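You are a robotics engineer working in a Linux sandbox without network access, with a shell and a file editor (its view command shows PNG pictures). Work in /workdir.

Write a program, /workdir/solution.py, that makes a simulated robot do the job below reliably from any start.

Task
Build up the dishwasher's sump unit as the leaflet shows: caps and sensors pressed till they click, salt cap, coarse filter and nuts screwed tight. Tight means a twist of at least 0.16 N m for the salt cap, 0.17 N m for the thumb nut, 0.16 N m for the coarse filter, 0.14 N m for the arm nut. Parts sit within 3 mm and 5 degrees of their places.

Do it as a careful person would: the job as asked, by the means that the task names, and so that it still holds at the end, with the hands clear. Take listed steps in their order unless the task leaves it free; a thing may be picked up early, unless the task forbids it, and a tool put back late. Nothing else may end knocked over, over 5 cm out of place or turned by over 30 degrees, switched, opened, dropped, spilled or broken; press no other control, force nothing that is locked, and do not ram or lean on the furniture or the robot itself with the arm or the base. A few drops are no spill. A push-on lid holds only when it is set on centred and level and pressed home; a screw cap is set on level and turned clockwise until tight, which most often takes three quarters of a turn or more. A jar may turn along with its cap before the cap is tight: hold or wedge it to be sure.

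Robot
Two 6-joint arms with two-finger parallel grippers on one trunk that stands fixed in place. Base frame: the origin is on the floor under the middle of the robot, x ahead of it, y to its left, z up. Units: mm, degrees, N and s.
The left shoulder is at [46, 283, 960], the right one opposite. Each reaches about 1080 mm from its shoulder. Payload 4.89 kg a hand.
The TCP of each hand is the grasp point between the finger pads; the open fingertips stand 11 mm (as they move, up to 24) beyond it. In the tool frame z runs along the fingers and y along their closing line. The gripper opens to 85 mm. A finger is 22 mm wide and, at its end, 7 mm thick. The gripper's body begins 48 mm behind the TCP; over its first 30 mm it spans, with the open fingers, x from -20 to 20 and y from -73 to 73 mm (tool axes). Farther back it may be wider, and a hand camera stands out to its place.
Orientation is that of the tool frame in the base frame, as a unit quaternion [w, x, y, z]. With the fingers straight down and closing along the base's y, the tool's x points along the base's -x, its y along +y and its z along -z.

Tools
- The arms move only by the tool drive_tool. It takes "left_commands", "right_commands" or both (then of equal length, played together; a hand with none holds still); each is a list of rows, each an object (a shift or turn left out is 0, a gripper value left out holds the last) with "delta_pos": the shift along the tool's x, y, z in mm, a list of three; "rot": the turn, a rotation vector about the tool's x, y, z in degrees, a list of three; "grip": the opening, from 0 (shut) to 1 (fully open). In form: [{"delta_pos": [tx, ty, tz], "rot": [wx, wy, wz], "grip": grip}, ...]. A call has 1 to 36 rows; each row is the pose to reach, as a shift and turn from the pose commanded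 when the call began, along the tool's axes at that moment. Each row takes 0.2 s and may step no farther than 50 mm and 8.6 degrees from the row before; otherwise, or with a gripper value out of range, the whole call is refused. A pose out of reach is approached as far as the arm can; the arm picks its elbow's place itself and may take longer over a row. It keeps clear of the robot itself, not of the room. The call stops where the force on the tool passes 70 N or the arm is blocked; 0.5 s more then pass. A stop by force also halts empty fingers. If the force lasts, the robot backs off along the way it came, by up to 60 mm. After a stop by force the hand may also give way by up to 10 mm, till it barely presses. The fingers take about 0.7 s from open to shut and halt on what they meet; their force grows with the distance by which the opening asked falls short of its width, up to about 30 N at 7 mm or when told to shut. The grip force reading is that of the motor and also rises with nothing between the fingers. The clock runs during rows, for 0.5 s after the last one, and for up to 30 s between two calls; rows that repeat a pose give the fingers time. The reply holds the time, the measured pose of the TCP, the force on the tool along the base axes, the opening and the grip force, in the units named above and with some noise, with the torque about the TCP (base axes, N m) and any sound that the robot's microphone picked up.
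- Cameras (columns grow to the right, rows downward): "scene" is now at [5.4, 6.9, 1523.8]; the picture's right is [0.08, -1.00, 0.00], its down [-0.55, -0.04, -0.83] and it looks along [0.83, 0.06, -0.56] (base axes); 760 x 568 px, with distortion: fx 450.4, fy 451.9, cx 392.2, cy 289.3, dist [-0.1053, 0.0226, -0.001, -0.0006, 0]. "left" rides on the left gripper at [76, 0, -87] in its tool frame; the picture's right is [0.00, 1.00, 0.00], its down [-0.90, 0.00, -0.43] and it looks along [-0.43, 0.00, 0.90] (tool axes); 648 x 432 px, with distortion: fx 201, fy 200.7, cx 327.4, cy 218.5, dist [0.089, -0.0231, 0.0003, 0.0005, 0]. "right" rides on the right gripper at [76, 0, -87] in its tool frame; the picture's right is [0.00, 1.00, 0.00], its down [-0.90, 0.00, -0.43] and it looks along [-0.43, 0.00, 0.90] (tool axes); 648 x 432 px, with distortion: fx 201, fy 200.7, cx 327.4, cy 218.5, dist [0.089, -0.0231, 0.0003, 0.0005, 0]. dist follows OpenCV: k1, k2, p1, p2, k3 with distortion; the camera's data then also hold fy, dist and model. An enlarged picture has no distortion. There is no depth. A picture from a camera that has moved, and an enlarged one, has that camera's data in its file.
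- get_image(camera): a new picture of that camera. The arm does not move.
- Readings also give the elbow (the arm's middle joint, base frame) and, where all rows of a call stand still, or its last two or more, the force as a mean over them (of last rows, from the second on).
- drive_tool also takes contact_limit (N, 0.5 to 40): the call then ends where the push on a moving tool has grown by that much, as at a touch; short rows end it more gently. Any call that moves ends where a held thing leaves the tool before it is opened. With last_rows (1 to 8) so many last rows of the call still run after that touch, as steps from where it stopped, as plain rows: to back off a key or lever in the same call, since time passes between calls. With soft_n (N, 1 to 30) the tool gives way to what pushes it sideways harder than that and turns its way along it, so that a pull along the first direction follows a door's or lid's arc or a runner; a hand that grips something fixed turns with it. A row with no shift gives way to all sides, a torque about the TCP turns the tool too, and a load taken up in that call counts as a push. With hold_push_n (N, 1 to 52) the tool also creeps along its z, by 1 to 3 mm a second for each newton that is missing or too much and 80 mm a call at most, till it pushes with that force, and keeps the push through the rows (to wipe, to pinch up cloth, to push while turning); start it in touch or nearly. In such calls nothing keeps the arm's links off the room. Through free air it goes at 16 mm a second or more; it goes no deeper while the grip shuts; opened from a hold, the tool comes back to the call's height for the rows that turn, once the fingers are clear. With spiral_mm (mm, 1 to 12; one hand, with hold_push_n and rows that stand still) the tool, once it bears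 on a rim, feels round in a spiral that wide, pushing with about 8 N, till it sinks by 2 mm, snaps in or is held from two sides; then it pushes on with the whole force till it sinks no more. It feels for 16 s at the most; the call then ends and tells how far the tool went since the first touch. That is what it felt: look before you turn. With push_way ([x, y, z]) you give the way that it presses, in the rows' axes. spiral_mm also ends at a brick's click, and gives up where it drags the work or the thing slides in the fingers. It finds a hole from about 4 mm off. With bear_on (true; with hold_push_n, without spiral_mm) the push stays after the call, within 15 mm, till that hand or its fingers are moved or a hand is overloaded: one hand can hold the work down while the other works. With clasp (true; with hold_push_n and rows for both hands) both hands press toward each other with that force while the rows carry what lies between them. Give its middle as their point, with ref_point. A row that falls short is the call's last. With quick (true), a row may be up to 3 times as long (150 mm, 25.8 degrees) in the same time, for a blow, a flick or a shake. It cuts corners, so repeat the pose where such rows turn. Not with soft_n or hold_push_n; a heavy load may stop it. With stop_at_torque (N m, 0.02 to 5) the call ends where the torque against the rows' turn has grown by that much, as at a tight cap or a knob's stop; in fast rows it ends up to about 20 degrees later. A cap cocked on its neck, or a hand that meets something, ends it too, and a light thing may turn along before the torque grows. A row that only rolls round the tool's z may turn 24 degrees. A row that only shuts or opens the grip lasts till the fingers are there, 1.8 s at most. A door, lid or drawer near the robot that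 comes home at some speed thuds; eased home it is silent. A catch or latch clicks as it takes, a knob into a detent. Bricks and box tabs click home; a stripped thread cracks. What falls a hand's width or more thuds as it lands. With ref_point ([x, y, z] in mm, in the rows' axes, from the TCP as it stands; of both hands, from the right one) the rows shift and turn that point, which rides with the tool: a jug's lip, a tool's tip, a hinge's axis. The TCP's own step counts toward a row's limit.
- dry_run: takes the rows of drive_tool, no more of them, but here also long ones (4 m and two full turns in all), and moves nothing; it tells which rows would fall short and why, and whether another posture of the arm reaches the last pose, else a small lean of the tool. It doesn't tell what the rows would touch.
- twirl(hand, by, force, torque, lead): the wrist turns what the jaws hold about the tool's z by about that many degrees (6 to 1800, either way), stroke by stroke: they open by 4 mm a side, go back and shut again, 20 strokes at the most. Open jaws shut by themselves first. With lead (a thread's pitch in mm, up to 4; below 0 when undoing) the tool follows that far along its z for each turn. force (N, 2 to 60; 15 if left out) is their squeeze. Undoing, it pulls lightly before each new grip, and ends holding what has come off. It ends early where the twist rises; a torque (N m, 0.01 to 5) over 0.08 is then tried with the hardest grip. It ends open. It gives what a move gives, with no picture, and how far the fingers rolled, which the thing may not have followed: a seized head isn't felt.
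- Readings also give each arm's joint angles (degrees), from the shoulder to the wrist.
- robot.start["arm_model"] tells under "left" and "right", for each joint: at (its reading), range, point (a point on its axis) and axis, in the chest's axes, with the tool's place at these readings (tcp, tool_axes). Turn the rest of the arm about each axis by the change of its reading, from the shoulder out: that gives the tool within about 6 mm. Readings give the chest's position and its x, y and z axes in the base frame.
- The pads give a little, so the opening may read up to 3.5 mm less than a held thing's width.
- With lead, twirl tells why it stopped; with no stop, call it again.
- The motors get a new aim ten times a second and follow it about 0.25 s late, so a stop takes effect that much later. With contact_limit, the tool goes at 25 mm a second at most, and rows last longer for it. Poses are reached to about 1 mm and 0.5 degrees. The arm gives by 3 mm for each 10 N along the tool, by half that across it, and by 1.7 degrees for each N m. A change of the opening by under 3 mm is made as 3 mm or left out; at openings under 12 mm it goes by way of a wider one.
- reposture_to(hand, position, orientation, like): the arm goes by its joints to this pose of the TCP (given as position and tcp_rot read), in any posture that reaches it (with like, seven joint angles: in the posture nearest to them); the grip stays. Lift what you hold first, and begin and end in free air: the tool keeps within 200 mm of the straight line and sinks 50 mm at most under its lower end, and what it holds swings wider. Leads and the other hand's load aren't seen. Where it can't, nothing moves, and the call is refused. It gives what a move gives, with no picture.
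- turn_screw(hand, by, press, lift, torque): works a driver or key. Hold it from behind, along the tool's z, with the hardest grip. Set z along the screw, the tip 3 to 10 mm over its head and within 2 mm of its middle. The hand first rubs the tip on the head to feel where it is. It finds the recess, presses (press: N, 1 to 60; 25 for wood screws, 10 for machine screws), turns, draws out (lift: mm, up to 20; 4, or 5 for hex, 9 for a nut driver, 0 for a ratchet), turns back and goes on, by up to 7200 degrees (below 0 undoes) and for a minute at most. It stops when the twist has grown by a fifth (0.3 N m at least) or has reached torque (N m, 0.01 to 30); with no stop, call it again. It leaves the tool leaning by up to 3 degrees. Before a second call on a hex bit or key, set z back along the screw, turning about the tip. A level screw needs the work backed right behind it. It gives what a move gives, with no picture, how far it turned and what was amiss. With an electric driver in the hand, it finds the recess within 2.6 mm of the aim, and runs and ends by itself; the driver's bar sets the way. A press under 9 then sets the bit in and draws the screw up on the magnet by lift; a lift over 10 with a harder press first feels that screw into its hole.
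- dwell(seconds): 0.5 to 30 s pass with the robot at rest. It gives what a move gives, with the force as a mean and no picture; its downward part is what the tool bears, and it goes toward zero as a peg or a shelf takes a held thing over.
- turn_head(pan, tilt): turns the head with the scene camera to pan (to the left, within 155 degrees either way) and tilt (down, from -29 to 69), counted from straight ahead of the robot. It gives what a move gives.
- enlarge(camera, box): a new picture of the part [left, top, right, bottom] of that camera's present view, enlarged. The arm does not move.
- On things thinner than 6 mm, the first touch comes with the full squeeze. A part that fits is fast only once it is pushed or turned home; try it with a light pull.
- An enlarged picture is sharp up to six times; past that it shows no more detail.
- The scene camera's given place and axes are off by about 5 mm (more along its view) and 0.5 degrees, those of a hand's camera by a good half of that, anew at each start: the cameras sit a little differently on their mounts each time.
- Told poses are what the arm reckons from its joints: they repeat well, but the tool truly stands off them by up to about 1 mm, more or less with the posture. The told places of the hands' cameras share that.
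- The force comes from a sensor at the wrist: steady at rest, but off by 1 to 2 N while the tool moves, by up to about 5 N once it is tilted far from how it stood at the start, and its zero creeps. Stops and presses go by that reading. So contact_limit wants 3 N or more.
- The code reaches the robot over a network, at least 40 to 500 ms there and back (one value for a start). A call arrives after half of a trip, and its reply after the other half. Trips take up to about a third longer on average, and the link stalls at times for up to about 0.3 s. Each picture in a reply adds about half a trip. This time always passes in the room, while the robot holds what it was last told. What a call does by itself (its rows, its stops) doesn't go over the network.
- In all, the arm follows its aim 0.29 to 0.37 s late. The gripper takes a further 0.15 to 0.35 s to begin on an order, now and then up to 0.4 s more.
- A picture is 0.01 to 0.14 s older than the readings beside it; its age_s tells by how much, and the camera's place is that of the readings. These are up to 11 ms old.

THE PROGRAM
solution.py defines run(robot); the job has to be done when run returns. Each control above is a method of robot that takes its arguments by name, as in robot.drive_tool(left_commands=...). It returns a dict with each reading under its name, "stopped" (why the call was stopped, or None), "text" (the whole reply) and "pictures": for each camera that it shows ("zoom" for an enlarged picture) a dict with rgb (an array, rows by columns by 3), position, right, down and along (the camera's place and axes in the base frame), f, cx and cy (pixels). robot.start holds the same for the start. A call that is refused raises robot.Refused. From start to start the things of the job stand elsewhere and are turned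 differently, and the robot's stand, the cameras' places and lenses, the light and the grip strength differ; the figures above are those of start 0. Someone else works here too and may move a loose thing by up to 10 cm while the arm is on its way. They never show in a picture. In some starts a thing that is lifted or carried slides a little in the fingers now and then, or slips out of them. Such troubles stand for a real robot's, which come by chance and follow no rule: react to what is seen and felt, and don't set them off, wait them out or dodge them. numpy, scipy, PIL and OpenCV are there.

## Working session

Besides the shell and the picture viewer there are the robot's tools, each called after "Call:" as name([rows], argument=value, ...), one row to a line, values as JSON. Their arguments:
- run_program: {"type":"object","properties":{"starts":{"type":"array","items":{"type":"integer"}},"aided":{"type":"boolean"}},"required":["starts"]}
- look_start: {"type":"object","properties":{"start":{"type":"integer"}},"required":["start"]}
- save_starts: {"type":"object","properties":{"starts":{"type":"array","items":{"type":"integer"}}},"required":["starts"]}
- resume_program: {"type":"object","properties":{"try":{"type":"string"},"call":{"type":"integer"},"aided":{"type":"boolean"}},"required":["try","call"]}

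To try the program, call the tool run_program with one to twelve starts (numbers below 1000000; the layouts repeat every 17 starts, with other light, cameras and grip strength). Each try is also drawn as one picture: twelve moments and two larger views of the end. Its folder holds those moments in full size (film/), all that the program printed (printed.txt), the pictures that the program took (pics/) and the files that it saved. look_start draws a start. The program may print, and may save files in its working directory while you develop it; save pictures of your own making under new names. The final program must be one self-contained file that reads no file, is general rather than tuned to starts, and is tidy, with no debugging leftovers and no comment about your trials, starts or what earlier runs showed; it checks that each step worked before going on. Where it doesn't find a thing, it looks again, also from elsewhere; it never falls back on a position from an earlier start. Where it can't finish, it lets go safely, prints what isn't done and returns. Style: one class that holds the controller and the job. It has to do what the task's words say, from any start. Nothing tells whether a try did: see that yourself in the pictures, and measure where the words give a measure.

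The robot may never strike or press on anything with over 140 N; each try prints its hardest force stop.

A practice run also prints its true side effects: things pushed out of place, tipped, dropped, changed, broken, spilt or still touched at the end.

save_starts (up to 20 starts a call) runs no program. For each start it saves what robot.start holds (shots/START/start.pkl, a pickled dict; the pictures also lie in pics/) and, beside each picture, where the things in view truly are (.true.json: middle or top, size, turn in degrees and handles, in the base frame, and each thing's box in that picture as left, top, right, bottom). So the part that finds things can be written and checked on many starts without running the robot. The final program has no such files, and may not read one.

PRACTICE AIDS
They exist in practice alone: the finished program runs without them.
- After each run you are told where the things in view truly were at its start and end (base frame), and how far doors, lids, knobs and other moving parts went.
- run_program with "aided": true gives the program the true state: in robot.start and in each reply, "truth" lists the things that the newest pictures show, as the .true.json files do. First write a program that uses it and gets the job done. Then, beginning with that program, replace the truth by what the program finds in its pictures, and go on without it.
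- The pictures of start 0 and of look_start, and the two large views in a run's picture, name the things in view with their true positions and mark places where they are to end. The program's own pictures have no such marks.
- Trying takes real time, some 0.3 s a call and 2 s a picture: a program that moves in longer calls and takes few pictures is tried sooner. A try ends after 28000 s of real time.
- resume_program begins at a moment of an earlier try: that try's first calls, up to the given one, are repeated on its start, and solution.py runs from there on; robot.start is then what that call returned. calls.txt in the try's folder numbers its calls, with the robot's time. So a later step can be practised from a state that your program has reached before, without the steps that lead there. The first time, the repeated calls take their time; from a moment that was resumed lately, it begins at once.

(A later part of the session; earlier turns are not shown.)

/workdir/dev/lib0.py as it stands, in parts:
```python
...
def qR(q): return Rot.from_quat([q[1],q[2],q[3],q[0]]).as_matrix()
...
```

Call:
run_program(starts=[0,9,11,12], aided=true)

```text
start 0: the program ran to its end; ended at 78 s after 74 calls; force stops 0; side effects: none; picture: runs/006_start0/film.png
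truly, at the start (base frame, mm): check valve middle [950.0, -180.0, 760.0], turned -40.0 degrees; float middle [782.0, 187.0, 757.0], turned -90.0 degrees; diverter disc middle [751.0, 320.0, 755.0], turned 35.0 degrees; diverter cover middle [929.0, 253.0, 789.0], turned -90.0 degrees; fine filter middle [785.0, -223.0, 777.0], turned -10.0 degrees; steel screen middle [762.0, -367.0, 754.0], turned 17.0 degrees; bearing ring middle [684.0, 399.0, 749.0], turned -21.0 degrees; spray arm middle [725.0, 0.0, 756.0], turned -90.0 degrees; valve cap middle [725.0, -185.0, 757.0], turned -90.0 degrees; soil sensor middle [885.0, 185.0, 765.0], turned -90.0 degrees; heat probe middle [822.0, 175.0, 757.0], turned 30.0 degrees; float dome middle [720.0, 200.0, 764.0], turned -90.0 degrees; salt cap middle [932.0, -369.0, 758.0], turned -48.0 degrees; thumb nut middle [824.0, 420.0, 750.0], turned -169.0 degrees; thumb nut middle [819.0, 371.0, 755.0], turned -173.0 degrees; coarse filter middle [964.0, -281.0, 778.0], turned 127.0 degrees
truly, at the end (base frame, mm): check valve middle [950.0, -180.0, 760.0], turned -40.0 degrees; float middle [782.0, 187.0, 757.0], turned -90.0 degrees; diverter disc middle [751.0, 320.0, 755.0], turned 35.0 degrees; diverter cover middle [929.0, 253.0, 789.0], turned -90.0 degrees; fine filter middle [785.0, -223.0, 777.0], turned -10.0 degrees; steel screen middle [762.0, -367.0, 754.0], turned 17.0 degrees; bearing ring middle [684.0, 399.0, 749.0], turned -21.0 degrees; spray arm middle [725.0, 0.0, 756.0], turned -90.0 degrees; valve cap middle [725.0, -185.0, 757.0], turned -90.0 degrees; soil sensor middle [885.0, 185.0, 765.0], turned -90.0 degrees; heat probe middle [822.0, 175.0, 757.0], turned 30.0 degrees; float dome middle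 [720.0, 200.0, 764.0], turned -90.0 degrees; salt cap middle [932.0, -369.0, 758.0], turned -48.0 degrees; thumb nut middle [824.0, 420.0, 750.0], turned -169.0 degrees; thumb nut middle [819.0, 371.0, 755.0], turned -173.0 degrees; coarse filter middle [964.0, -281.0, 778.0], turned 127.0 degrees
real 119.67877244949341 Sat Dec 26 14:33:26 2026 Sat Dec 26 14:35:25 2026

start 9: the program ran to its end; ended at 54 s after 73 calls; force stops 0; side effects: none; picture: runs/006_start9/film.png
truly, at the start (base frame, mm): check valve middle [830.0, -35.0, 760.0], turned -90.0 degrees; float middle [915.0, 337.0, 757.0], turned 38.0 degrees; diverter disc middle [908.0, 456.0, 755.0], turned -128.0 degrees; diverter cover middle [795.0, 425.0, 789.0], turned -90.0 degrees; fine filter middle [914.0, -54.0, 777.0], turned 57.0 degrees; steel screen middle [680.0, -203.0, 754.0], turned 37.0 degrees; bearing ring middle [767.0, 512.0, 752.0], turned -41.0 degrees; spray arm middle [675.0, 150.0, 756.0], turned -90.0 degrees; valve cap middle [675.0, -35.0, 757.0], turned -90.0 degrees; soil sensor middle [835.0, 335.0, 765.0], turned -90.0 degrees; heat probe middle [785.0, 335.0, 768.0], turned -90.0 degrees; float dome middle [699.0, 353.0, 764.0], turned 99.0 degrees; salt cap middle [825.0, -171.0, 758.0], turned -22.0 degrees; thumb nut middle [717.0, 500.0, 755.0], turned 117.0 degrees; thumb nut middle [725.0, 570.0, 749.0], turned -92.0 degrees; coarse filter middle [903.0, -315.0, 765.0], turned -16.0 degrees
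truly, at the end (base frame, mm): check valve middle [830.0, -35.0, 760.0], turned -90.0 degrees; float middle [915.0, 337.0, 757.0], turned 38.0 degrees; diverter disc middle [908.0, 456.0, 755.0], turned -128.0 degrees; diverter cover middle [795.0, 425.0, 789.0], turned -90.0 degrees; fine filter middle [914.0, -54.0, 777.0], turned 57.0 degrees; steel screen middle [680.0, -203.0, 754.0], turned 37.0 degrees; bearing ring middle [767.0, 512.0, 752.0], turned -41.0 degrees; spray arm middle [675.0, 150.0, 756.0], turned -90.0 degrees; valve cap middle [675.0, -35.0, 757.0], turned -90.0 degrees; soil sensor middle [835.0, 335.0, 765.0], turned -90.0 degrees; heat probe middle [785.0, 335.0, 768.0], turned -90.0 degrees; float dome middle [699.0, 353.0, 764.0], turned 99.0 degrees; salt cap middle [825.0, -171.0, 758.0], turned -22.0 degrees; thumb nut middle [717.0, 500.0, 755.0], turned 117.0 degrees; thumb nut middle [725.0, 570.0, 749.0], turned -92.0 degrees; coarse filter middle [903.0, -315.0, 765.0], turned -16.0 degrees
real 95.0399100780487 Sat Dec 26 14:33:28 2026 Sat Dec 26 14:35:03 2026

start 11: the program ran to its end; ended at 69 s after 71 calls; force stops 0; side effects: none; picture: runs/006_start11/film.png
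truly, at the start (base frame, mm): check valve middle [840.0, -168.0, 760.0], turned -126.0 degrees; float middle [686.0, 234.0, 757.0], turned -134.0 degrees; diverter disc middle [666.0, 305.0, 755.0], turned 102.0 degrees; diverter cover middle [795.0, 325.0, 789.0], turned -90.0 degrees; fine filter middle [750.0, -150.0, 777.0], turned -90.0 degrees; steel screen middle [662.0, -264.0, 754.0], turned -14.0 degrees; bearing ring middle [896.0, 432.0, 752.0], turned -116.0 degrees; spray arm middle [675.0, 50.0, 756.0], turned -90.0 degrees; valve cap middle [688.0, -137.0, 757.0], turned 22.0 degrees; soil sensor middle [835.0, 235.0, 765.0], turned -90.0 degrees; heat probe middle [785.0, 235.0, 768.0], turned -90.0 degrees; float dome middle [917.0, 287.0, 764.0], turned -124.0 degrees; salt cap middle [805.0, -281.0, 758.0], turned 111.0 degrees; thumb nut middle [813.0, 399.0, 755.0], turned 142.0 degrees; thumb nut middle [809.0, 453.0, 755.0], turned -115.0 degrees; coarse filter middle [910.0, -284.0, 778.0], turned -143.0 degrees
truly, at the end (base frame, mm): check valve middle [840.0, -168.0, 760.0], turned -126.0 degrees; float middle [686.0, 234.0, 757.0], turned -134.0 degrees; diverter disc middle [666.0, 305.0, 755.0], turned 102.0 degrees; diverter cover middle [795.0, 325.0, 789.0], turned -90.0 degrees; fine filter middle [750.0, -150.0, 777.0], turned -90.0 degrees; steel screen middle [662.0, -264.0, 754.0], turned -14.0 degrees; bearing ring middle [896.0, 432.0, 752.0], turned -116.0 degrees; spray arm middle [675.0, 50.0, 756.0], turned -90.0 degrees; valve cap middle [688.0, -137.0, 757.0], turned 22.0 degrees; soil sensor middle [835.0, 235.0, 765.0], turned -90.0 degrees; heat probe middle [785.0, 235.0, 768.0], turned -90.0 degrees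; float dome middle [917.0, 287.0, 764.0], turned -124.0 degrees; salt cap middle [805.0, -281.0, 758.0], turned 111.0 degrees; thumb nut middle [813.0, 399.0, 755.0], turned 142.0 degrees; thumb nut middle [809.0, 453.0, 755.0], turned -115.0 degrees; coarse filter middle [910.0, -284.0, 778.0], turned -143.0 degrees
real 108.29827404022217 Sat Dec 26 14:33:28 2026 Sat Dec 26 14:35:16 2026

start 12: the program ran to its end; ended at 54 s after 72 calls; force stops 0; side effects: none; picture: runs/006_start12/film.png
truly, at the start (base frame, mm): check valve middle [952.0, -102.0, 760.0], turned -21.0 degrees; float middle [782.0, 287.0, 757.0], turned -90.0 degrees; diverter disc middle [728.0, 385.0, 755.0], turned -90.0 degrees; diverter cover middle [845.0, 375.0, 789.0], turned -90.0 degrees; fine filter middle [800.0, -100.0, 777.0], turned -90.0 degrees; steel screen middle [751.0, -249.0, 754.0], turned -152.0 degrees; bearing ring middle [919.0, 453.0, 752.0], turned 143.0 degrees; spray arm middle [725.0, 100.0, 756.0], turned -90.0 degrees; valve cap middle [736.0, -96.0, 757.0], turned -110.0 degrees; soil sensor middle [885.0, 285.0, 765.0], turned -90.0 degrees; heat probe middle [835.0, 285.0, 768.0], turned -90.0 degrees; float dome middle [720.0, 300.0, 764.0], turned -90.0 degrees; salt cap middle [969.0, -162.0, 758.0], turned 22.0 degrees; thumb nut middle [940.0, 523.0, 752.0], turned 180.0 degrees; thumb nut middle [783.0, 482.0, 755.0], turned 103.0 degrees; coarse filter middle [926.0, -275.0, 778.0], turned 63.0 degrees
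truly, at the end (base frame, mm): check valve middle [952.0, -102.0, 760.0], turned -21.0 degrees; float middle [782.0, 287.0, 757.0], turned -90.0 degrees; diverter disc middle [728.0, 385.0, 755.0], turned -90.0 degrees; diverter cover middle [845.0, 375.0, 789.0], turned -90.0 degrees; fine filter middle [800.0, -100.0, 777.0], turned -90.0 degrees; steel screen middle [751.0, -249.0, 754.0], turned -152.0 degrees; bearing ring middle [919.0, 453.0, 752.0], turned 143.0 degrees; spray arm middle [725.0, 100.0, 756.0], turned -90.0 degrees; valve cap middle [736.0, -96.0, 757.0], turned -110.0 degrees; soil sensor middle [885.0, 285.0, 765.0], turned -90.0 degrees; heat probe middle [835.0, 285.0, 768.0], turned -90.0 degrees; float dome middle [720.0, 300.0, 764.0], turned -90.0 degrees; salt cap middle [969.0, -162.0, 758.0], turned 22.0 degrees; thumb nut middle [940.0, 523.0, 752.0], turned 180.0 degrees; thumb nut middle [783.0, 482.0, 755.0], turned 103.0 degrees; coarse filter middle [926.0, -275.0, 778.0], turned 63.0 degrees
real 97.59423971176147 Sat Dec 26 14:33:29 2026 Sat Dec 26 14:35:06 2026
```

```bash
cd /workdir; d=$(ls -d runs/*|tail -1); cut -c1-110 $d/log.txt; ls $d
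```

```text
 t 2.0 p [754.9, 420.4, 999.6] q [-0.001, 0.0, 1.0, 0.0] F [0.2, -0.7, -0.1] T [0.07, 0.04, 0.01] w 85.2 0.1 s
 t 4.5 p [705.4, 449.9, 890.6] q [0.0, 0.0, 1.0, 0.0] F [-0.1, -0.4, 0.0] T [0.03, -0.02, 0.04] w 85.2 0.0 sto
 t 7.2 p [824.5, 449.2, 889.7] q [-0.001, 0.0, 1.0, 0.0] F [-0.2, -0.5, 0.0] T [0.04, -0.02, -0.01] w 85.2 0.0
 t 13.2 p [805.0, 189.6, 930.0] q [0.001, 0.0, 1.0, 0.0] F [0.2, 0.1, -0.3] T [-0.04, 0.03, -0.01] w 85.2 0.1 
 t 16.5 p [805.0, 220.4, 919.9] q [0.0, 0.574, 0.819, -0.002] F [0.1, -0.3, 0.2] T [0.04, 0.02, 0.0] w 85.2 0.
 t 21.3 p [775.4, 149.6, 930.2] q [0.001, -0.499, 0.866, 0.002] F [0.1, 0.0, 0.1] T [0.0, 0.02, 0.0] w 85.2 0.
 t 24.6 p [765.1, 179.7, 910.0] q [0.216, -0.001, 0.976, -0.001] F [0.1, -0.2, 0.6] T [-0.03, 0.03, 0.0] w 85.
 t 29.8 p [798.9, 93.1, 930.2] q [0.003, 0.0, 1.0, -0.001] F [0.1, 0.5, 0.3] T [-0.06, 0.0, -0.01] w 85.2 0.0 
 t 33.0 p [804.8, 80.2, 920.0] q [0.001, -0.574, 0.819, 0.001] F [0.1, 0.8, 0.3] T [-0.12, 0.01, 0.0] w 85.2 0
 t 35.9 p [790.9, 109.2, 923.1] q [0.004, -0.109, 0.994, -0.001] F [0.6, -0.1, 0.4] T [0.02, 0.08, -0.01] w 85
 t 38.2 p [764.8, 120.4, 910.8] q [0.216, 0.001, 0.976, 0.003] F [1.1, -0.3, 0.1] T [0.05, 0.15, 0.04] w 85.2 
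[0, 0, 0] t 42.3 p [704.0, 479.6, 950.0] q [0.0, 0.0, 1.0, -0.002] F [0.5, -0.6, -0.2] T [0.07, 0.06, -0.01] w
[0, 0, 0] t 43.5 p [704.0, 479.7, 950.0] q [0.0, 0.0, 1.0, -0.002] F [0.7, -0.2, 0.3] T [0.02, 0.1, -0.01] w 8
[0, 0, 0] t 44.7 p [704.0, 479.7, 950.0] q [0.0, 0.0, 1.0, -0.002] F [0.2, -0.3, 0.0] T [0.02, 0.04, 0.0] w 85
[0.5, 0, 0] t 45.9 p [704.0, 479.6, 950.0] q [0.0, 0.0, 1.0, -0.002] F [0.6, -0.5, 0.0] T [0.06, 0.08, -0.01] 
[0.5, 0, 0] t 47.0 p [704.0, 479.6, 950.0] q [0.0, 0.0, 1.0, -0.002] F [0.5, -0.4, -0.3] T [0.05, 0.08, 0.0] w
[0.5, 0, 0] t 48.2 p [702.9, 480.7, 949.9] q [0.0, 0.0, 1.0, -0.002] F [0.6, -0.2, -0.3] T [0.01, 0.1, 0.0] w 
[0, 0, 5] t 49.4 p [703.0, 480.6, 945.0] q [0.0, 0.0, 1.0, -0.002] F [0.3, -0.3, -0.1] T [0.04, 0.06, 0.02] w 
[0, 0, 5] t 50.6 p [702.8, 480.5, 939.9] q [0.0, 0.0, 1.0, -0.002] F [0.1, -0.1, -0.2] T [-0.02, 0.01, 0.01] w
[0, 0, -5] t 51.8 p [702.8, 480.5, 945.2] q [0.0, 0.0, 1.0, -0.002] F [0.1, -0.3, -0.7] T [0.03, 0.02, -0.01] 
[0, 0, -5] t 53.0 p [702.7, 480.5, 950.2] q [0.0, 0.0, 1.0, -0.002] F [-0.1, -0.5, -0.5] T [0.04, -0.03, -0.01
[0, 0, 0] t 54.2 p [702.8, 480.5, 950.2] q [0.0, 0.0, 1.0, -0.002] F [0.1, -0.4, -0.5] T [0.03, 0.01, 0.0] w 8
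ba_left0.pkl
ba_left0.png
ba_left1.pkl
ba_left1.png
ba_left2.pkl
ba_left2.png
ba_left3.pkl
ba_left3.png
ba_right0.pkl
ba_right0.png
ba_right1.pkl
ba_right1.png
ba_right2.pkl
ba_right2.png
ba_right3.pkl
ba_right3.png
bb_left0.pkl
bb_left0.png
bb_left1.pkl
bb_left1.png
bb_left2.pkl
bb_left2.png
bb_left3.pkl
bb_left3.png
bb_right0.pkl
bb_right0.png
bb_right1.pkl
bb_right1.png
bb_right2.pkl
bb_right2.png
bb_right3.pkl
bb_right3.png
bw_left0.pkl
bw_left0.png
bw_left1.pkl
bw_left1.png
bw_left2.pkl
bw_left2.png
bw_left3.pkl
bw_left3.png
bw_right0.pkl
bw_right0.png
bw_right1.pkl
bw_right1.png
bw_right2.pkl
bw_right2.png
bw_right3.pkl
bw_right3.png
calls.txt
film
film.png
log.txt
p00_steelscreen.pkl
p00_steelscreen.png
p01_sprayarm.pkl
p01_sprayarm.png
p02_valvecap.pkl
p02_valvecap.png
p03_floatdome.pkl
p03_floatdome.png
p04_thumbnut.pkl
p04_thumbnut.png
p05_thumbnut.pkl
p05_thumbnut.png
p06_coarsefilter.pkl
p06_coarsefilter.png
p07_checkvalve.pkl
p07_checkvalve.png
p08_float.pkl
p08_float.png
p09_diverterdisc.pkl
p09_diverterdisc.png
p10_divertercover.pkl
p10_divertercover.png
p11_finefilter.pkl
p11_finefilter.png
p12_bearingring.pkl
p12_bearingring.png
p13_soilsensor.pkl
p13_soilsensor.png
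p14_heatprobe.pkl
p14_heatprobe.png
p15_saltcap.pkl
p15_saltcap.png
p16_thumbnut.pkl
p16_thumbnut.png
p17_coarsefilter.pkl
p17_coarsefilter.png
pics
printed.txt
s_left.pkl
s_left.png
s_right.pkl
s_right.png
solution.py
z_left0.pkl
z_left0.png
z_left1.pkl
z_left1.png
z_right0.pkl
z_right0.png
z_right1.pkl
z_right1.png
```

```bash
cd /workdir; grep -h "stop [^N]" runs/006*/log.txt | cut -c1-420; for s in 0 11 12; do tail -11 runs/006_start$s/log.txt | cut -c1-85; done
cat > dev/mont.py <<'E'
import sys,cv2,numpy as np,os
def mont(files,out,cols=3,w=520):
    ims=[]
    for f in files:
        im=cv2.imread(f) if isinstance(f,str) else f
        h=int(w*2/3); sc=min(w/im.shape[1],h/im.shape[0]); im=cv2.resize(im,None,fx=sc,fy=sc,interpolation=cv2.INTER_AREA if sc<1 else cv2.INTER_CUBIC)
        c=np.zeros((h,w,3),np.uint8); c[:min(h,im.shape[0]),:min(w,im.shape[1])]=im[:h,:w]
        if isinstance(f,str): cv2.putText(c,os.path.basename(f)[:-4],(3,14),0,.5,(0,255,255),1)
        ims.append(c)
    while len(ims)%cols: ims.append(ims[0]*0)
    cv2.imwrite(out,np.vstack([np.hstack(ims[i:i+cols]) for i in range(0,len(ims),cols)]))
if __name__=='__main__': mont(sys.argv[4:],sys.argv[1],int(sys.argv[2]),int(sys.argv[3]))
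E
python3 dev/mont.py pics/a.png 4 400 runs/006_start11/p*.png;  python3 dev/mont.py pics/b.png 3 540 runs/006_start9/[sz]_left*.png runs/006_start9/[sz]_right*.png
```

```text
[0, 0, 0] t 64.0 p [756.2, 329.7, 948.6] q [-0.002, -0.001, 1.0, -0.004] F [-0.3, -0.
[0, 0, 0] t 65.4 p [756.2, 329.7, 948.6] q [-0.002, -0.001, 1.0, -0.004] F [-0.3, -0.
[0, 0, 0] t 66.8 p [756.2, 329.7, 948.6] q [-0.002, -0.001, 1.0, -0.004] F [-0.5, -0.
[0.5, 0, 0] t 68.1 p [756.2, 329.7, 948.6] q [-0.002, -0.001, 1.0, -0.004] F [-0.4, -
[0.5, 0, 0] t 69.5 p [755.2, 329.8, 948.6] q [-0.002, -0.001, 1.0, -0.004] F [0.2, -0
[0.5, 0, 0] t 70.9 p [755.2, 329.8, 948.6] q [-0.002, -0.001, 1.0, -0.004] F [0.0, -0
[0, 0, 5] t 72.3 p [754.6, 329.8, 943.4] q [-0.002, -0.001, 1.0, -0.004] F [0.3, -0.5
[0, 0, 5] t 73.7 p [754.7, 329.9, 938.7] q [-0.002, -0.001, 1.0, -0.004] F [-0.3, -0.
[0, 0, -5] t 75.1 p [754.5, 329.7, 943.4] q [-0.002, -0.001, 1.0, -0.004] F [0.0, 0.1
[0, 0, -5] t 76.5 p [754.6, 329.8, 948.6] q [-0.002, -0.001, 1.0, -0.004] F [-0.1, -0
[0, 0, 0] t 77.8 p [754.6, 329.8, 948.6] q [-0.002, -0.001, 1.0, -0.004] F [0.2, -0.4
[0, 0, 0] t 56.5 p [705.2, 379.8, 949.8] q [-0.001, 0.001, 1.0, -0.002] F [0.4, -0.2,
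[0, 0, 0] t 57.8 p [705.2, 379.8, 949.8] q [-0.001, 0.001, 1.0, -0.002] F [0.4, -0.4,
[0, 0, 0] t 59.1 p [705.2, 379.8, 949.8] q [-0.001, 0.001, 1.0, -0.002] F [0.3, -0.3,
[0.5, 0, 0] t 60.3 p [705.2, 379.8, 949.8] q [-0.001, 0.001, 1.0, -0.002] F [0.5, -0.
[0.5, 0, 0] t 61.6 p [705.2, 379.8, 949.8] q [-0.001, 0.001, 1.0, -0.002] F [0.7, -0.
[0.5, 0, 0] t 62.9 p [704.1, 379.7, 949.8] q [-0.001, 0.001, 1.0, -0.002] F [0.8, -0.
[0, 0, 5] t 64.1 p [704.1, 379.8, 944.9] q [-0.001, 0.001, 1.0, -0.002] F [0.5, -0.3,
[0, 0, 5] t 65.4 p [704.2, 379.8, 939.6] q [-0.001, 0.001, 1.0, -0.002] F [-0.7, 0.0,
[0, 0, -5] t 66.7 p [703.9, 379.7, 944.6] q [-0.001, 0.001, 1.0, -0.002] F [-0.4, 0.3
[0, 0, -5] t 68.0 p [704.2, 379.7, 949.6] q [-0.001, 0.001, 1.0, -0.002] F [0.6, 0.0,
[0, 0, 0] t 69.3 p [704.2, 379.7, 949.6] q [-0.001, 0.001, 1.0, -0.002] F [0.5, 0.1, 
[0, 0, 0] t 42.6 p [754.7, 429.5, 950.1] q [0.003, 0.0, 1.0, 0.0] F [0.4, 0.0, -0.3] 
[0, 0, 0] t 43.8 p [754.7, 429.5, 950.2] q [0.003, 0.0, 1.0, 0.0] F [0.2, 0.1, -0.5] 
[0, 0, 0] t 44.9 p [754.7, 429.5, 950.2] q [0.003, 0.0, 1.0, 0.0] F [0.4, -0.1, -0.3]
[0.5, 0, 0] t 46.0 p [754.7, 429.5, 950.2] q [0.003, 0.0, 1.0, 0.0] F [0.4, 0.0, -0.4
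[0.5, 0, 0] t 47.3 p [753.5, 429.1, 950.0] q [0.003, 0.0, 1.0, 0.0] F [0.3, 0.2, -0.7
[0.5, 0, 0] t 48.5 p [753.5, 429.1, 950.0] q [0.003, 0.0, 1.0, 0.0] F [0.3, 0.0, -0.4
[0, 0, 5] t 49.6 p [753.8, 429.1, 944.9] q [0.003, 0.0, 1.0, 0.0] F [-0.2, 0.0, 0.0] 
[0, 0, 5] t 50.8 p [753.9, 429.3, 940.0] q [0.003, 0.0, 1.0, 0.0] F [-0.1, 0.0, 0.2] 
[0, 0, -5] t 52.0 p [753.8, 429.4, 945.0] q [0.003, 0.0, 1.0, 0.0] F [-0.2, 0.0, -0.9
[0, 0, -5] t 53.1 p [753.6, 429.3, 950.0] q [0.003, 0.0, 1.0, 0.0] F [-0.1, 0.1, -1.1
[0, 0, 0] t 54.3 p [753.6, 429.3, 949.9] q [0.003, 0.0, 1.0, 0.0] F [0.2, 0.2, -0.9] 
```

View /workdir/pics/a.png

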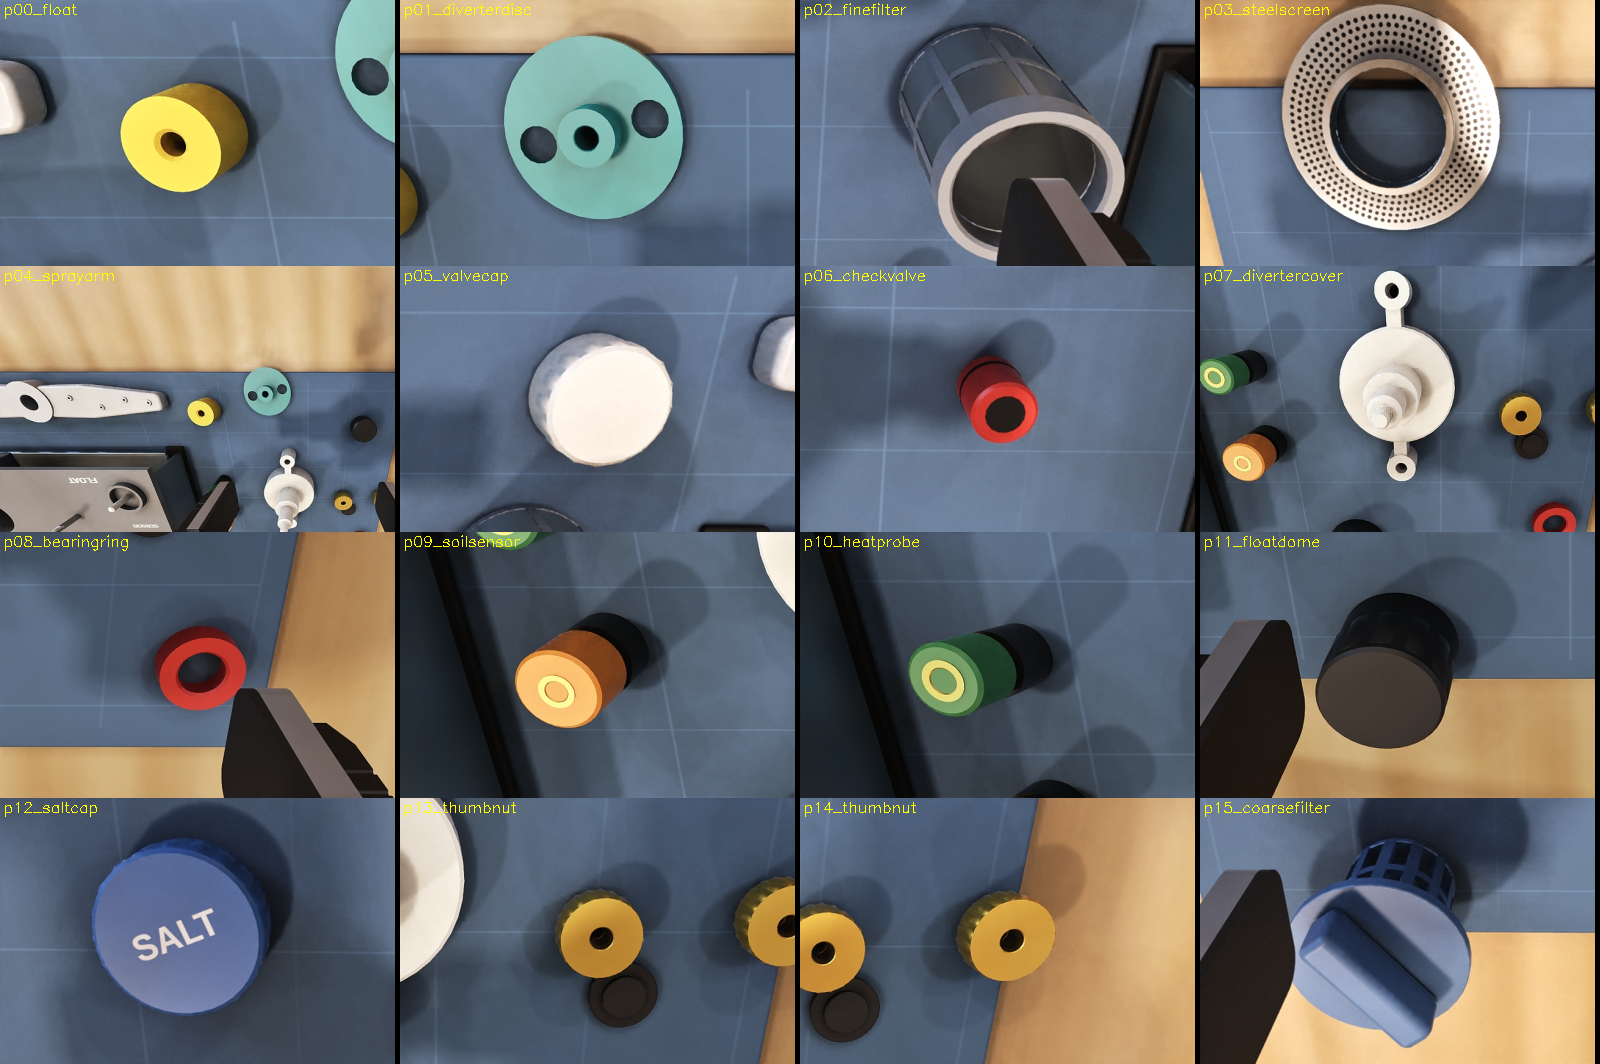

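View /workdir/pics/b.png

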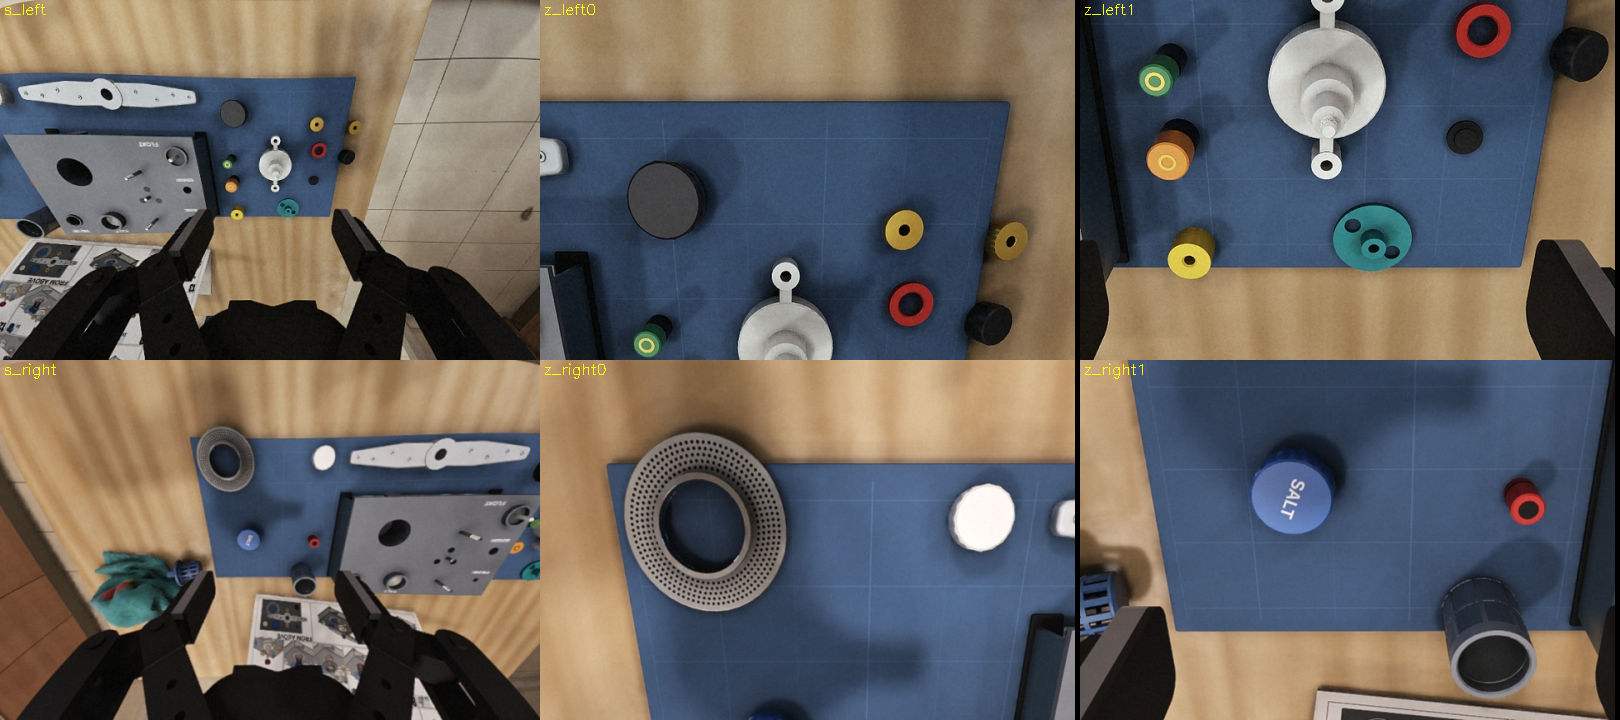

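```bash
cd /workdir; python3 dev/mont.py pics/a.png 2 648 runs/006_start11/b[ab]_left[023].png
```

```text
(no output)
```

View /workdir/pics/a.png

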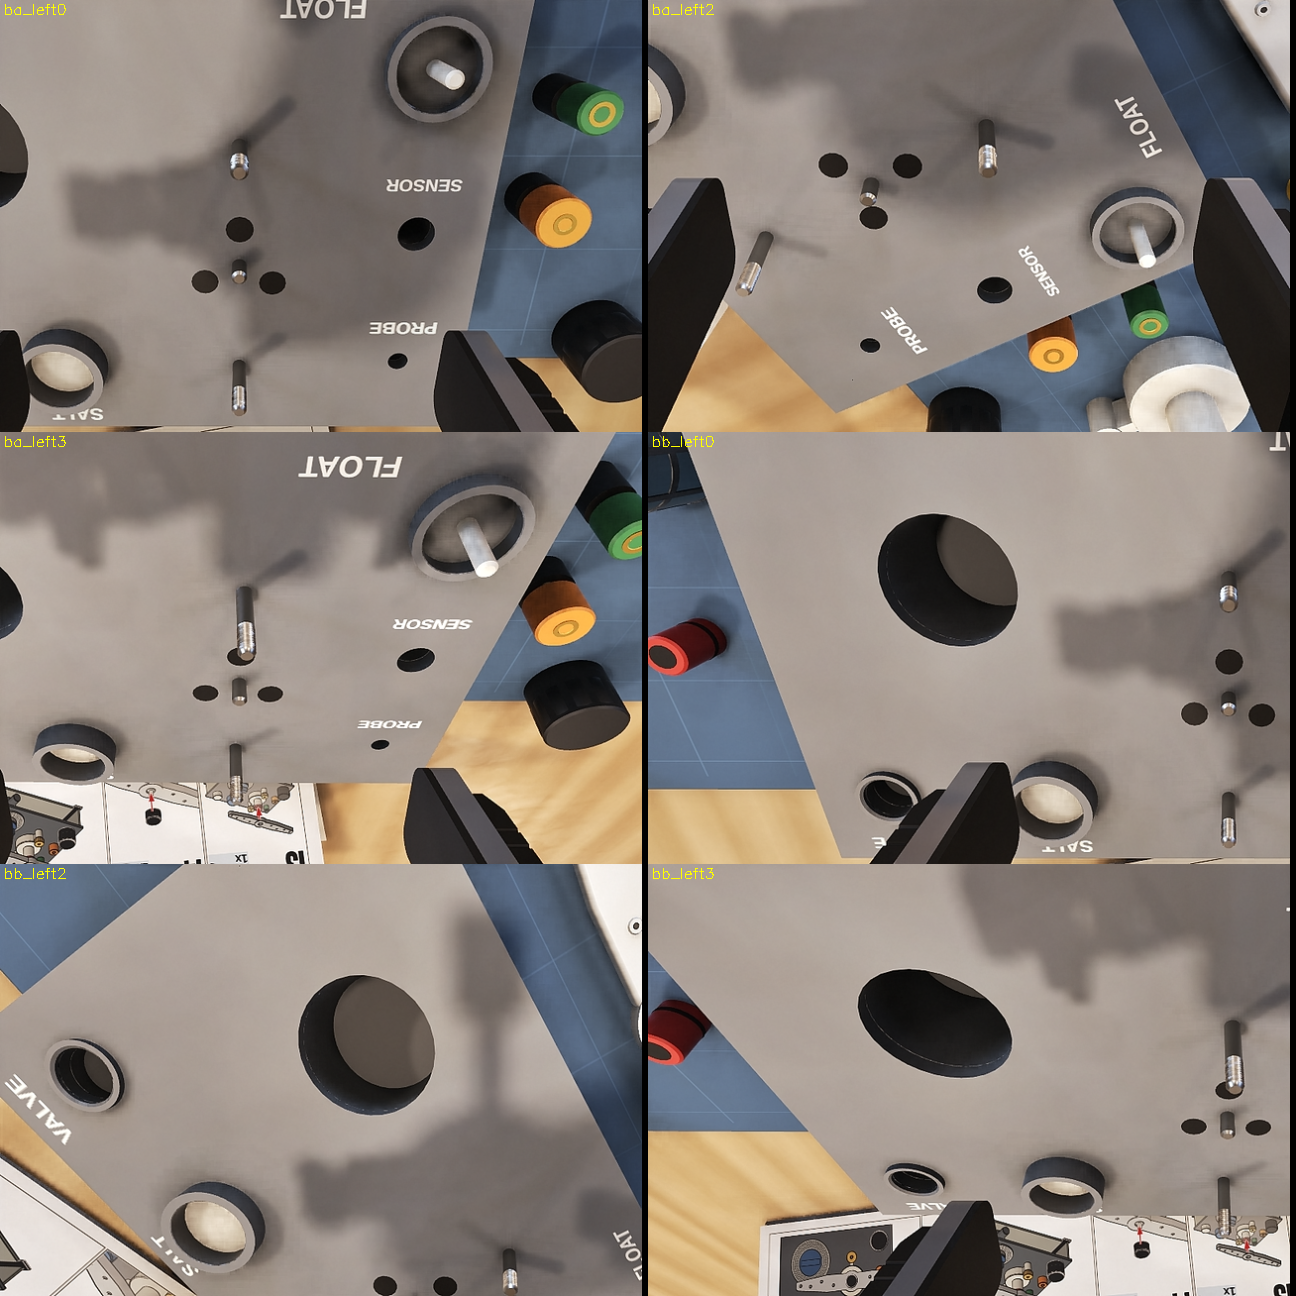

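```bash
cd /workdir; cat > dev/tri.py <<'E'
import pickle,numpy as np
def ld(f): return pickle.load(open(f+'.pkl','rb'))['pic']
def ray(p,u,v):
    d=p['right']*(u-p['cx'])/p['f']+p['down']*(v-p['cy'])/p['f']+p['along']; return np.array(p['position']),d/np.linalg.norm(d)
def tri(rs):
    A=sum(np.eye(3)-np.outer(d,d) for o,d in rs); b=sum((np.eye(3)-np.outer(d,d))@o for o,d in rs); x=np.linalg.solve(A,b)
    return x,max(np.linalg.norm(np.cross(x-o,d)) for o,d in rs)
if __name__=='__main__':
    D='runs/006_start11/'; V={'a0':('ba_left0',0,0),'a2':('ba_left2',648,0),'a3':('ba_left3',0,432),'b0':('bb_left0',648,432),'b2':('bb_left2',0,864),'b3':('bb_left3',648,864)}
    P={'sensor':dict(a0=(416,233),a2=(994,289),a3=(416,659)),'probe':dict(a0=(397,361),a2=(870,345),a3=(380,744)),
    'dotn':dict(a0=(239,229),a2=(907,165)),'dotL':dict(a0=(205,281),a2=(833,165),a3=(205,692)),'dotR':dict(a0=(272,282),a2=(873,217),a3=(270,693)),
    'fring':dict(a0=(440,70),a2=(1138,231),a3=(474,533)),'fpin':dict(a0=(454,78),a2=(1147,260),a3=(487,568)),'nstud':dict(a0=(239,173),a2=(987,172),a3=(246,655)),
    'fstud':dict(a0=(239,411),a2=(744,290),a3=(235,800)),'pin':dict(a0=(239,277),a2=(869,198),a3=(239,701)),
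    'big':dict(b0=(947,579),b2=(366,1044),b3=(935,1023)),'salt':dict(b0=(1053,809),b2=(208,1233),b3=(1062,1195)),'valve':dict(b0=(890,800),b2=(85,1076),b3=(914,1181)),
    'cornerFL':dict(a2=(838,412),a3=(426,768)),'cornerFR':dict(b0=(842,857),b3=(884,1214))}
    for n,o in P.items():
        x,e=tri([ray(ld(D+V[k][0]),(u-V[k][1])/.9908,(v-V[k][2])/.9908) for k,(u,v) in o.items()]); print(n,(x-[675,50,748]).round(1),e.round(1))
E
python3 dev/tri.py
```

```text
sensor [152.9 112.2  59.7] 1.1
probe [215.1 111.9  60.5] 1.0
dotn [150.   41.2  62.3] 0.7
dotL [174.3  27.4  60.5] 1.2
dotR [175.   55.2  60.3] 1.2
fring [ 88.2 110.6  64.7] 0.8
fpin [ 88.2 109.7  81.4] 1.2
nstud [116.7  41.3  90.2] 1.2
fstud [216.5  41.2  90. ] 1.0
pin [166.   41.3  71.2] 0.7
big [117.9 -64.2  58.2] 1.4
salt [217.9 -35.6  68.9] 1.4
valve [ 216.7 -108.7   62.3] 1.1
cornerFL [265.4 153.8  45.5] 1.8
cornerFR [ 252.  -140.7   60.4] 0.2
```

```bash
cd /workdir; python3 dev/mont.py pics/a.png 4 400 runs/006_start0/p*{thumbnut,bearingring,heatprobe}.png runs/006_start12/p*thumbnut.png runs/006_start9/p*{coarsefilter,thumbnut}.png
```

```text
(no output)
```

View /workdir/pics/a.png

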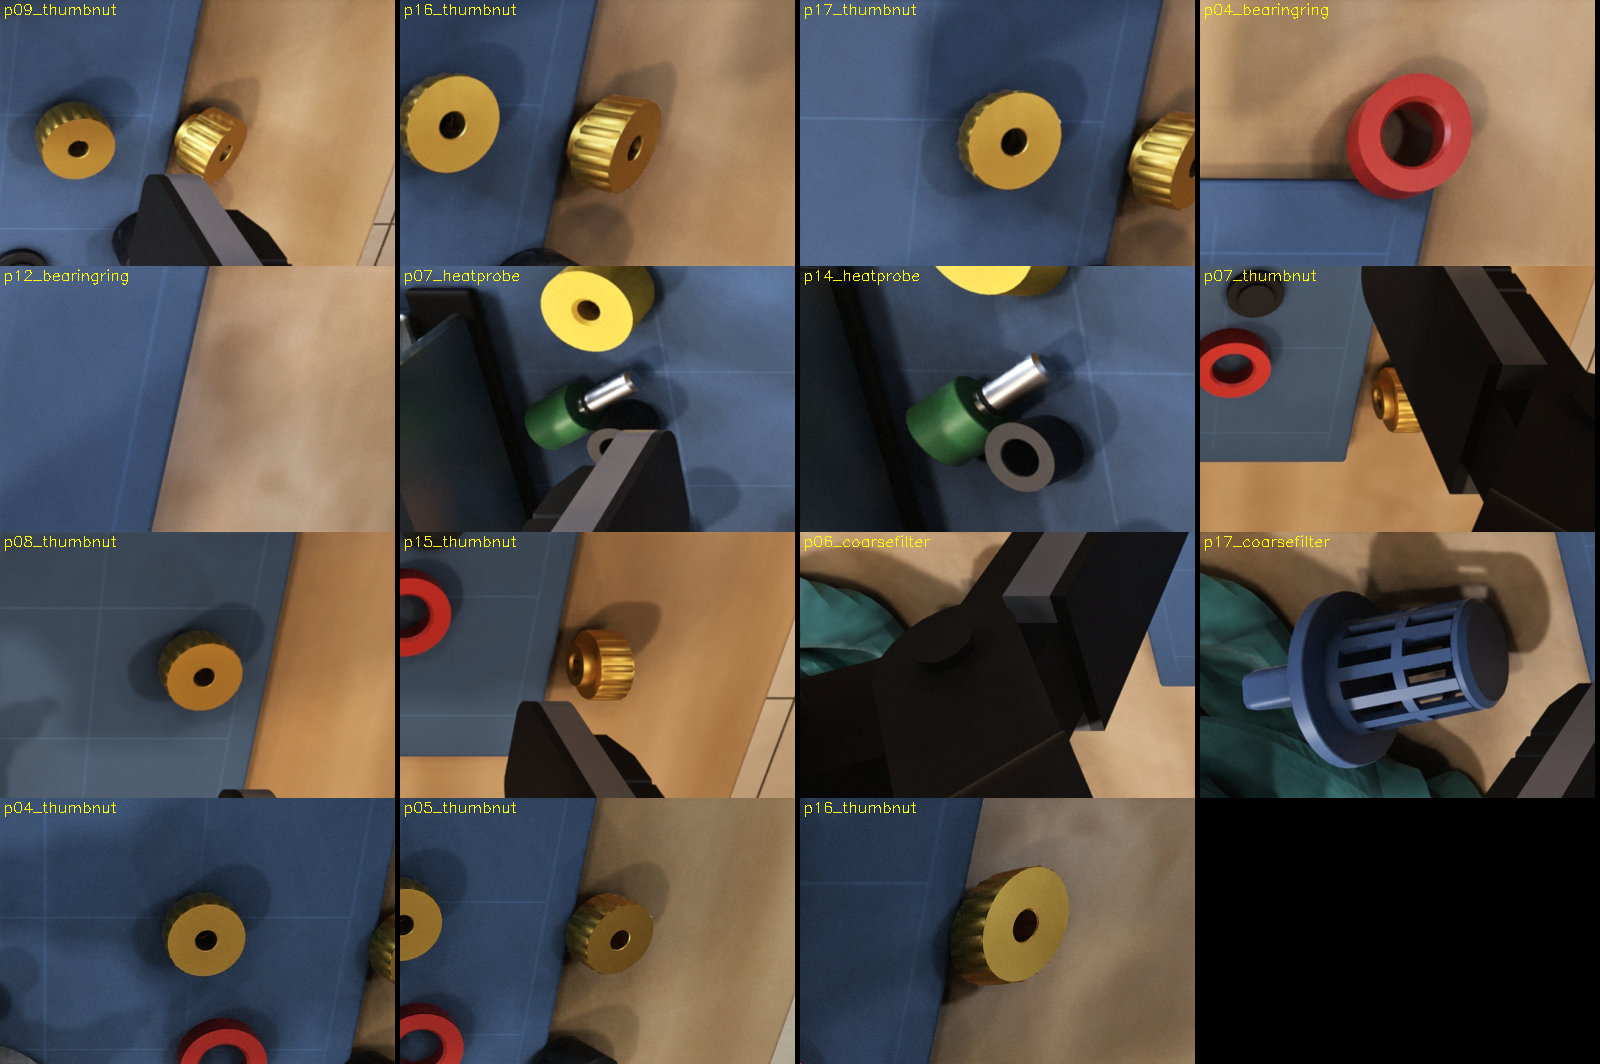

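```bash
cd /workdir; cat > dev/t3.py <<'E'
import pickle,glob,numpy as np
from lib0 import *
for s in (0,9,11):
  for h in ('left','right'):
    for f in [f'runs/006_start{s}/s_{h}.pkl']+sorted(glob.glob(f'runs/006_start{s}/ba_{h}?.pkl')):
        d=pickle.load(open(f,'rb')); p=d['pic']; st=d['st']; R=qR(st[h+'_tcp_rot'])
        C=np.array([p['right'],p['down'],p['along']]).T
        print(s,h,(R.T@(p['position']-st[h+'_position'])).round(1),np.degrees(Rot.from_matrix(R.T@C).as_rotvec()).round(2),p['f'],p['rgb'].shape,p.get('dist'))
E
python3 dev/t3.py
```

```text
0 left [ 76.4  -1.2 -86.6] [-19.96 -20.06  88.31] 201.0 (432, 648, 3) [ 0.089  -0.0231  0.0003  0.0005  0.    ]
0 left [ 76.3  -0.7 -86.8] [-19.94 -20.08  88.29] 586.2 (436, 648, 3) None
0 left [ 75.1  -0.7 -87.3] [-20.06 -19.91  88.41] 546.3 (436, 648, 3) None
0 left [ 77.3  -0.5 -86.9] [-19.87 -19.93  88.36] 667.7 (436, 648, 3) None
0 left [ 76.3  -1.6 -86.9] [-19.94 -20.03  88.32] 568.4 (436, 648, 3) None
0 right [ 75.7   1.7 -85.3] [-19.96 -20.07  88.39] 201.0 (432, 648, 3) [ 0.089  -0.0231  0.0003  0.0005  0.    ]
0 right [ 75.6   1.1 -85.7] [-19.96 -20.08  88.37] 586.2 (436, 648, 3) None
0 right [ 74.5  -0.3 -85.5] [-19.87 -19.85  88.39] 706.0 (436, 648, 3) None
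0 right [ 76.8   1.1 -85.4] [-20.07 -19.99  88.29] 534.6 (436, 648, 3) None
0 right [ 76.2   1.8 -85.3] [-19.82 -20.    88.46] 563.1 (436, 648, 3) None
9 left [ 76.6   0.6 -86.9] [-20.05 -19.98  88.35] 201.0 (432, 648, 3) [ 0.089  -0.0231  0.0003  0.0005  0.    ]
9 left [ 76.3   0.9 -86.8] [-20.06 -19.95  88.38] 586.5 (436, 648, 3) None
9 left [ 77.4   0.3 -87. ] [-19.99 -19.93  88.3 ] 548.0 (436, 648, 3) None
9 left [ 75.8   0.5 -86.8] [-20.08 -19.98  88.4 ] 667.7 (436, 648, 3) None
9 left [ 76.3   0.4 -86.7] [-20.19 -19.83  88.35] 566.1 (436, 648, 3) None
9 right [ 76.8  -0.9 -85.6] [-20.04 -20.02  88.36] 201.0 (432, 648, 3) [ 0.089  -0.0231  0.0003  0.0005  0.    ]
9 right [ 76.6  -1.7 -85.8] [-19.96 -19.86  88.41] 592.2 (436, 648, 3) None
9 right [ 77.4  -0.3 -85.9] [-19.97 -20.05  88.39] 705.7 (436, 648, 3) None
9 right [ 77.   -1.3 -85.7] [-20.05 -19.84  88.35] 613.4 (436, 648, 3) None
9 right [ 77.2  -1.1 -85.8] [-20.07 -19.98  88.44] 567.1 (436, 648, 3) None
11 left [ 77.3   0.2 -87. ] [-20.09 -20.04  88.36] 201.0 (432, 648, 3) [ 0.089  -0.0231  0.0003  0.0005  0.    ]
11 left [ 77.3   0.1 -87.1] [-20.05 -19.97  88.36] 587.1 (436, 648, 3) None
11 left [ 76.9  -0.7 -86.8] [-19.98 -20.01  88.35] 548.0 (436, 648, 3) None
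11 left [ 76.4   1.1 -86.9] [-20.03 -20.    88.41] 665.6 (436, 648, 3) None
11 left [ 77.3   0.3 -87.3] [-19.95 -19.97  88.43] 568.0 (436, 648, 3) None
11 right [ 75.5  -0.3 -85.4] [-20.11 -20.03  88.35] 201.0 (432, 648, 3) [ 0.089  -0.0231  0.0003  0.0005  0.    ]
11 right [ 75.   -0.6 -85.3] [-20.02 -19.92  88.36] 585.8 (436, 648, 3) None
11 right [ 76.4  -1.2 -85.2] [-20.02 -20.17  88.33] 705.7 (436, 648, 3) None
11 right [ 74.9   0.8 -85.5] [-19.91 -19.83  88.42] 531.1 (436, 648, 3) None
11 right [ 75.7  -0.4 -84.9] [-19.93 -19.92  88.42] 564.3 (436, 648, 3) None
```

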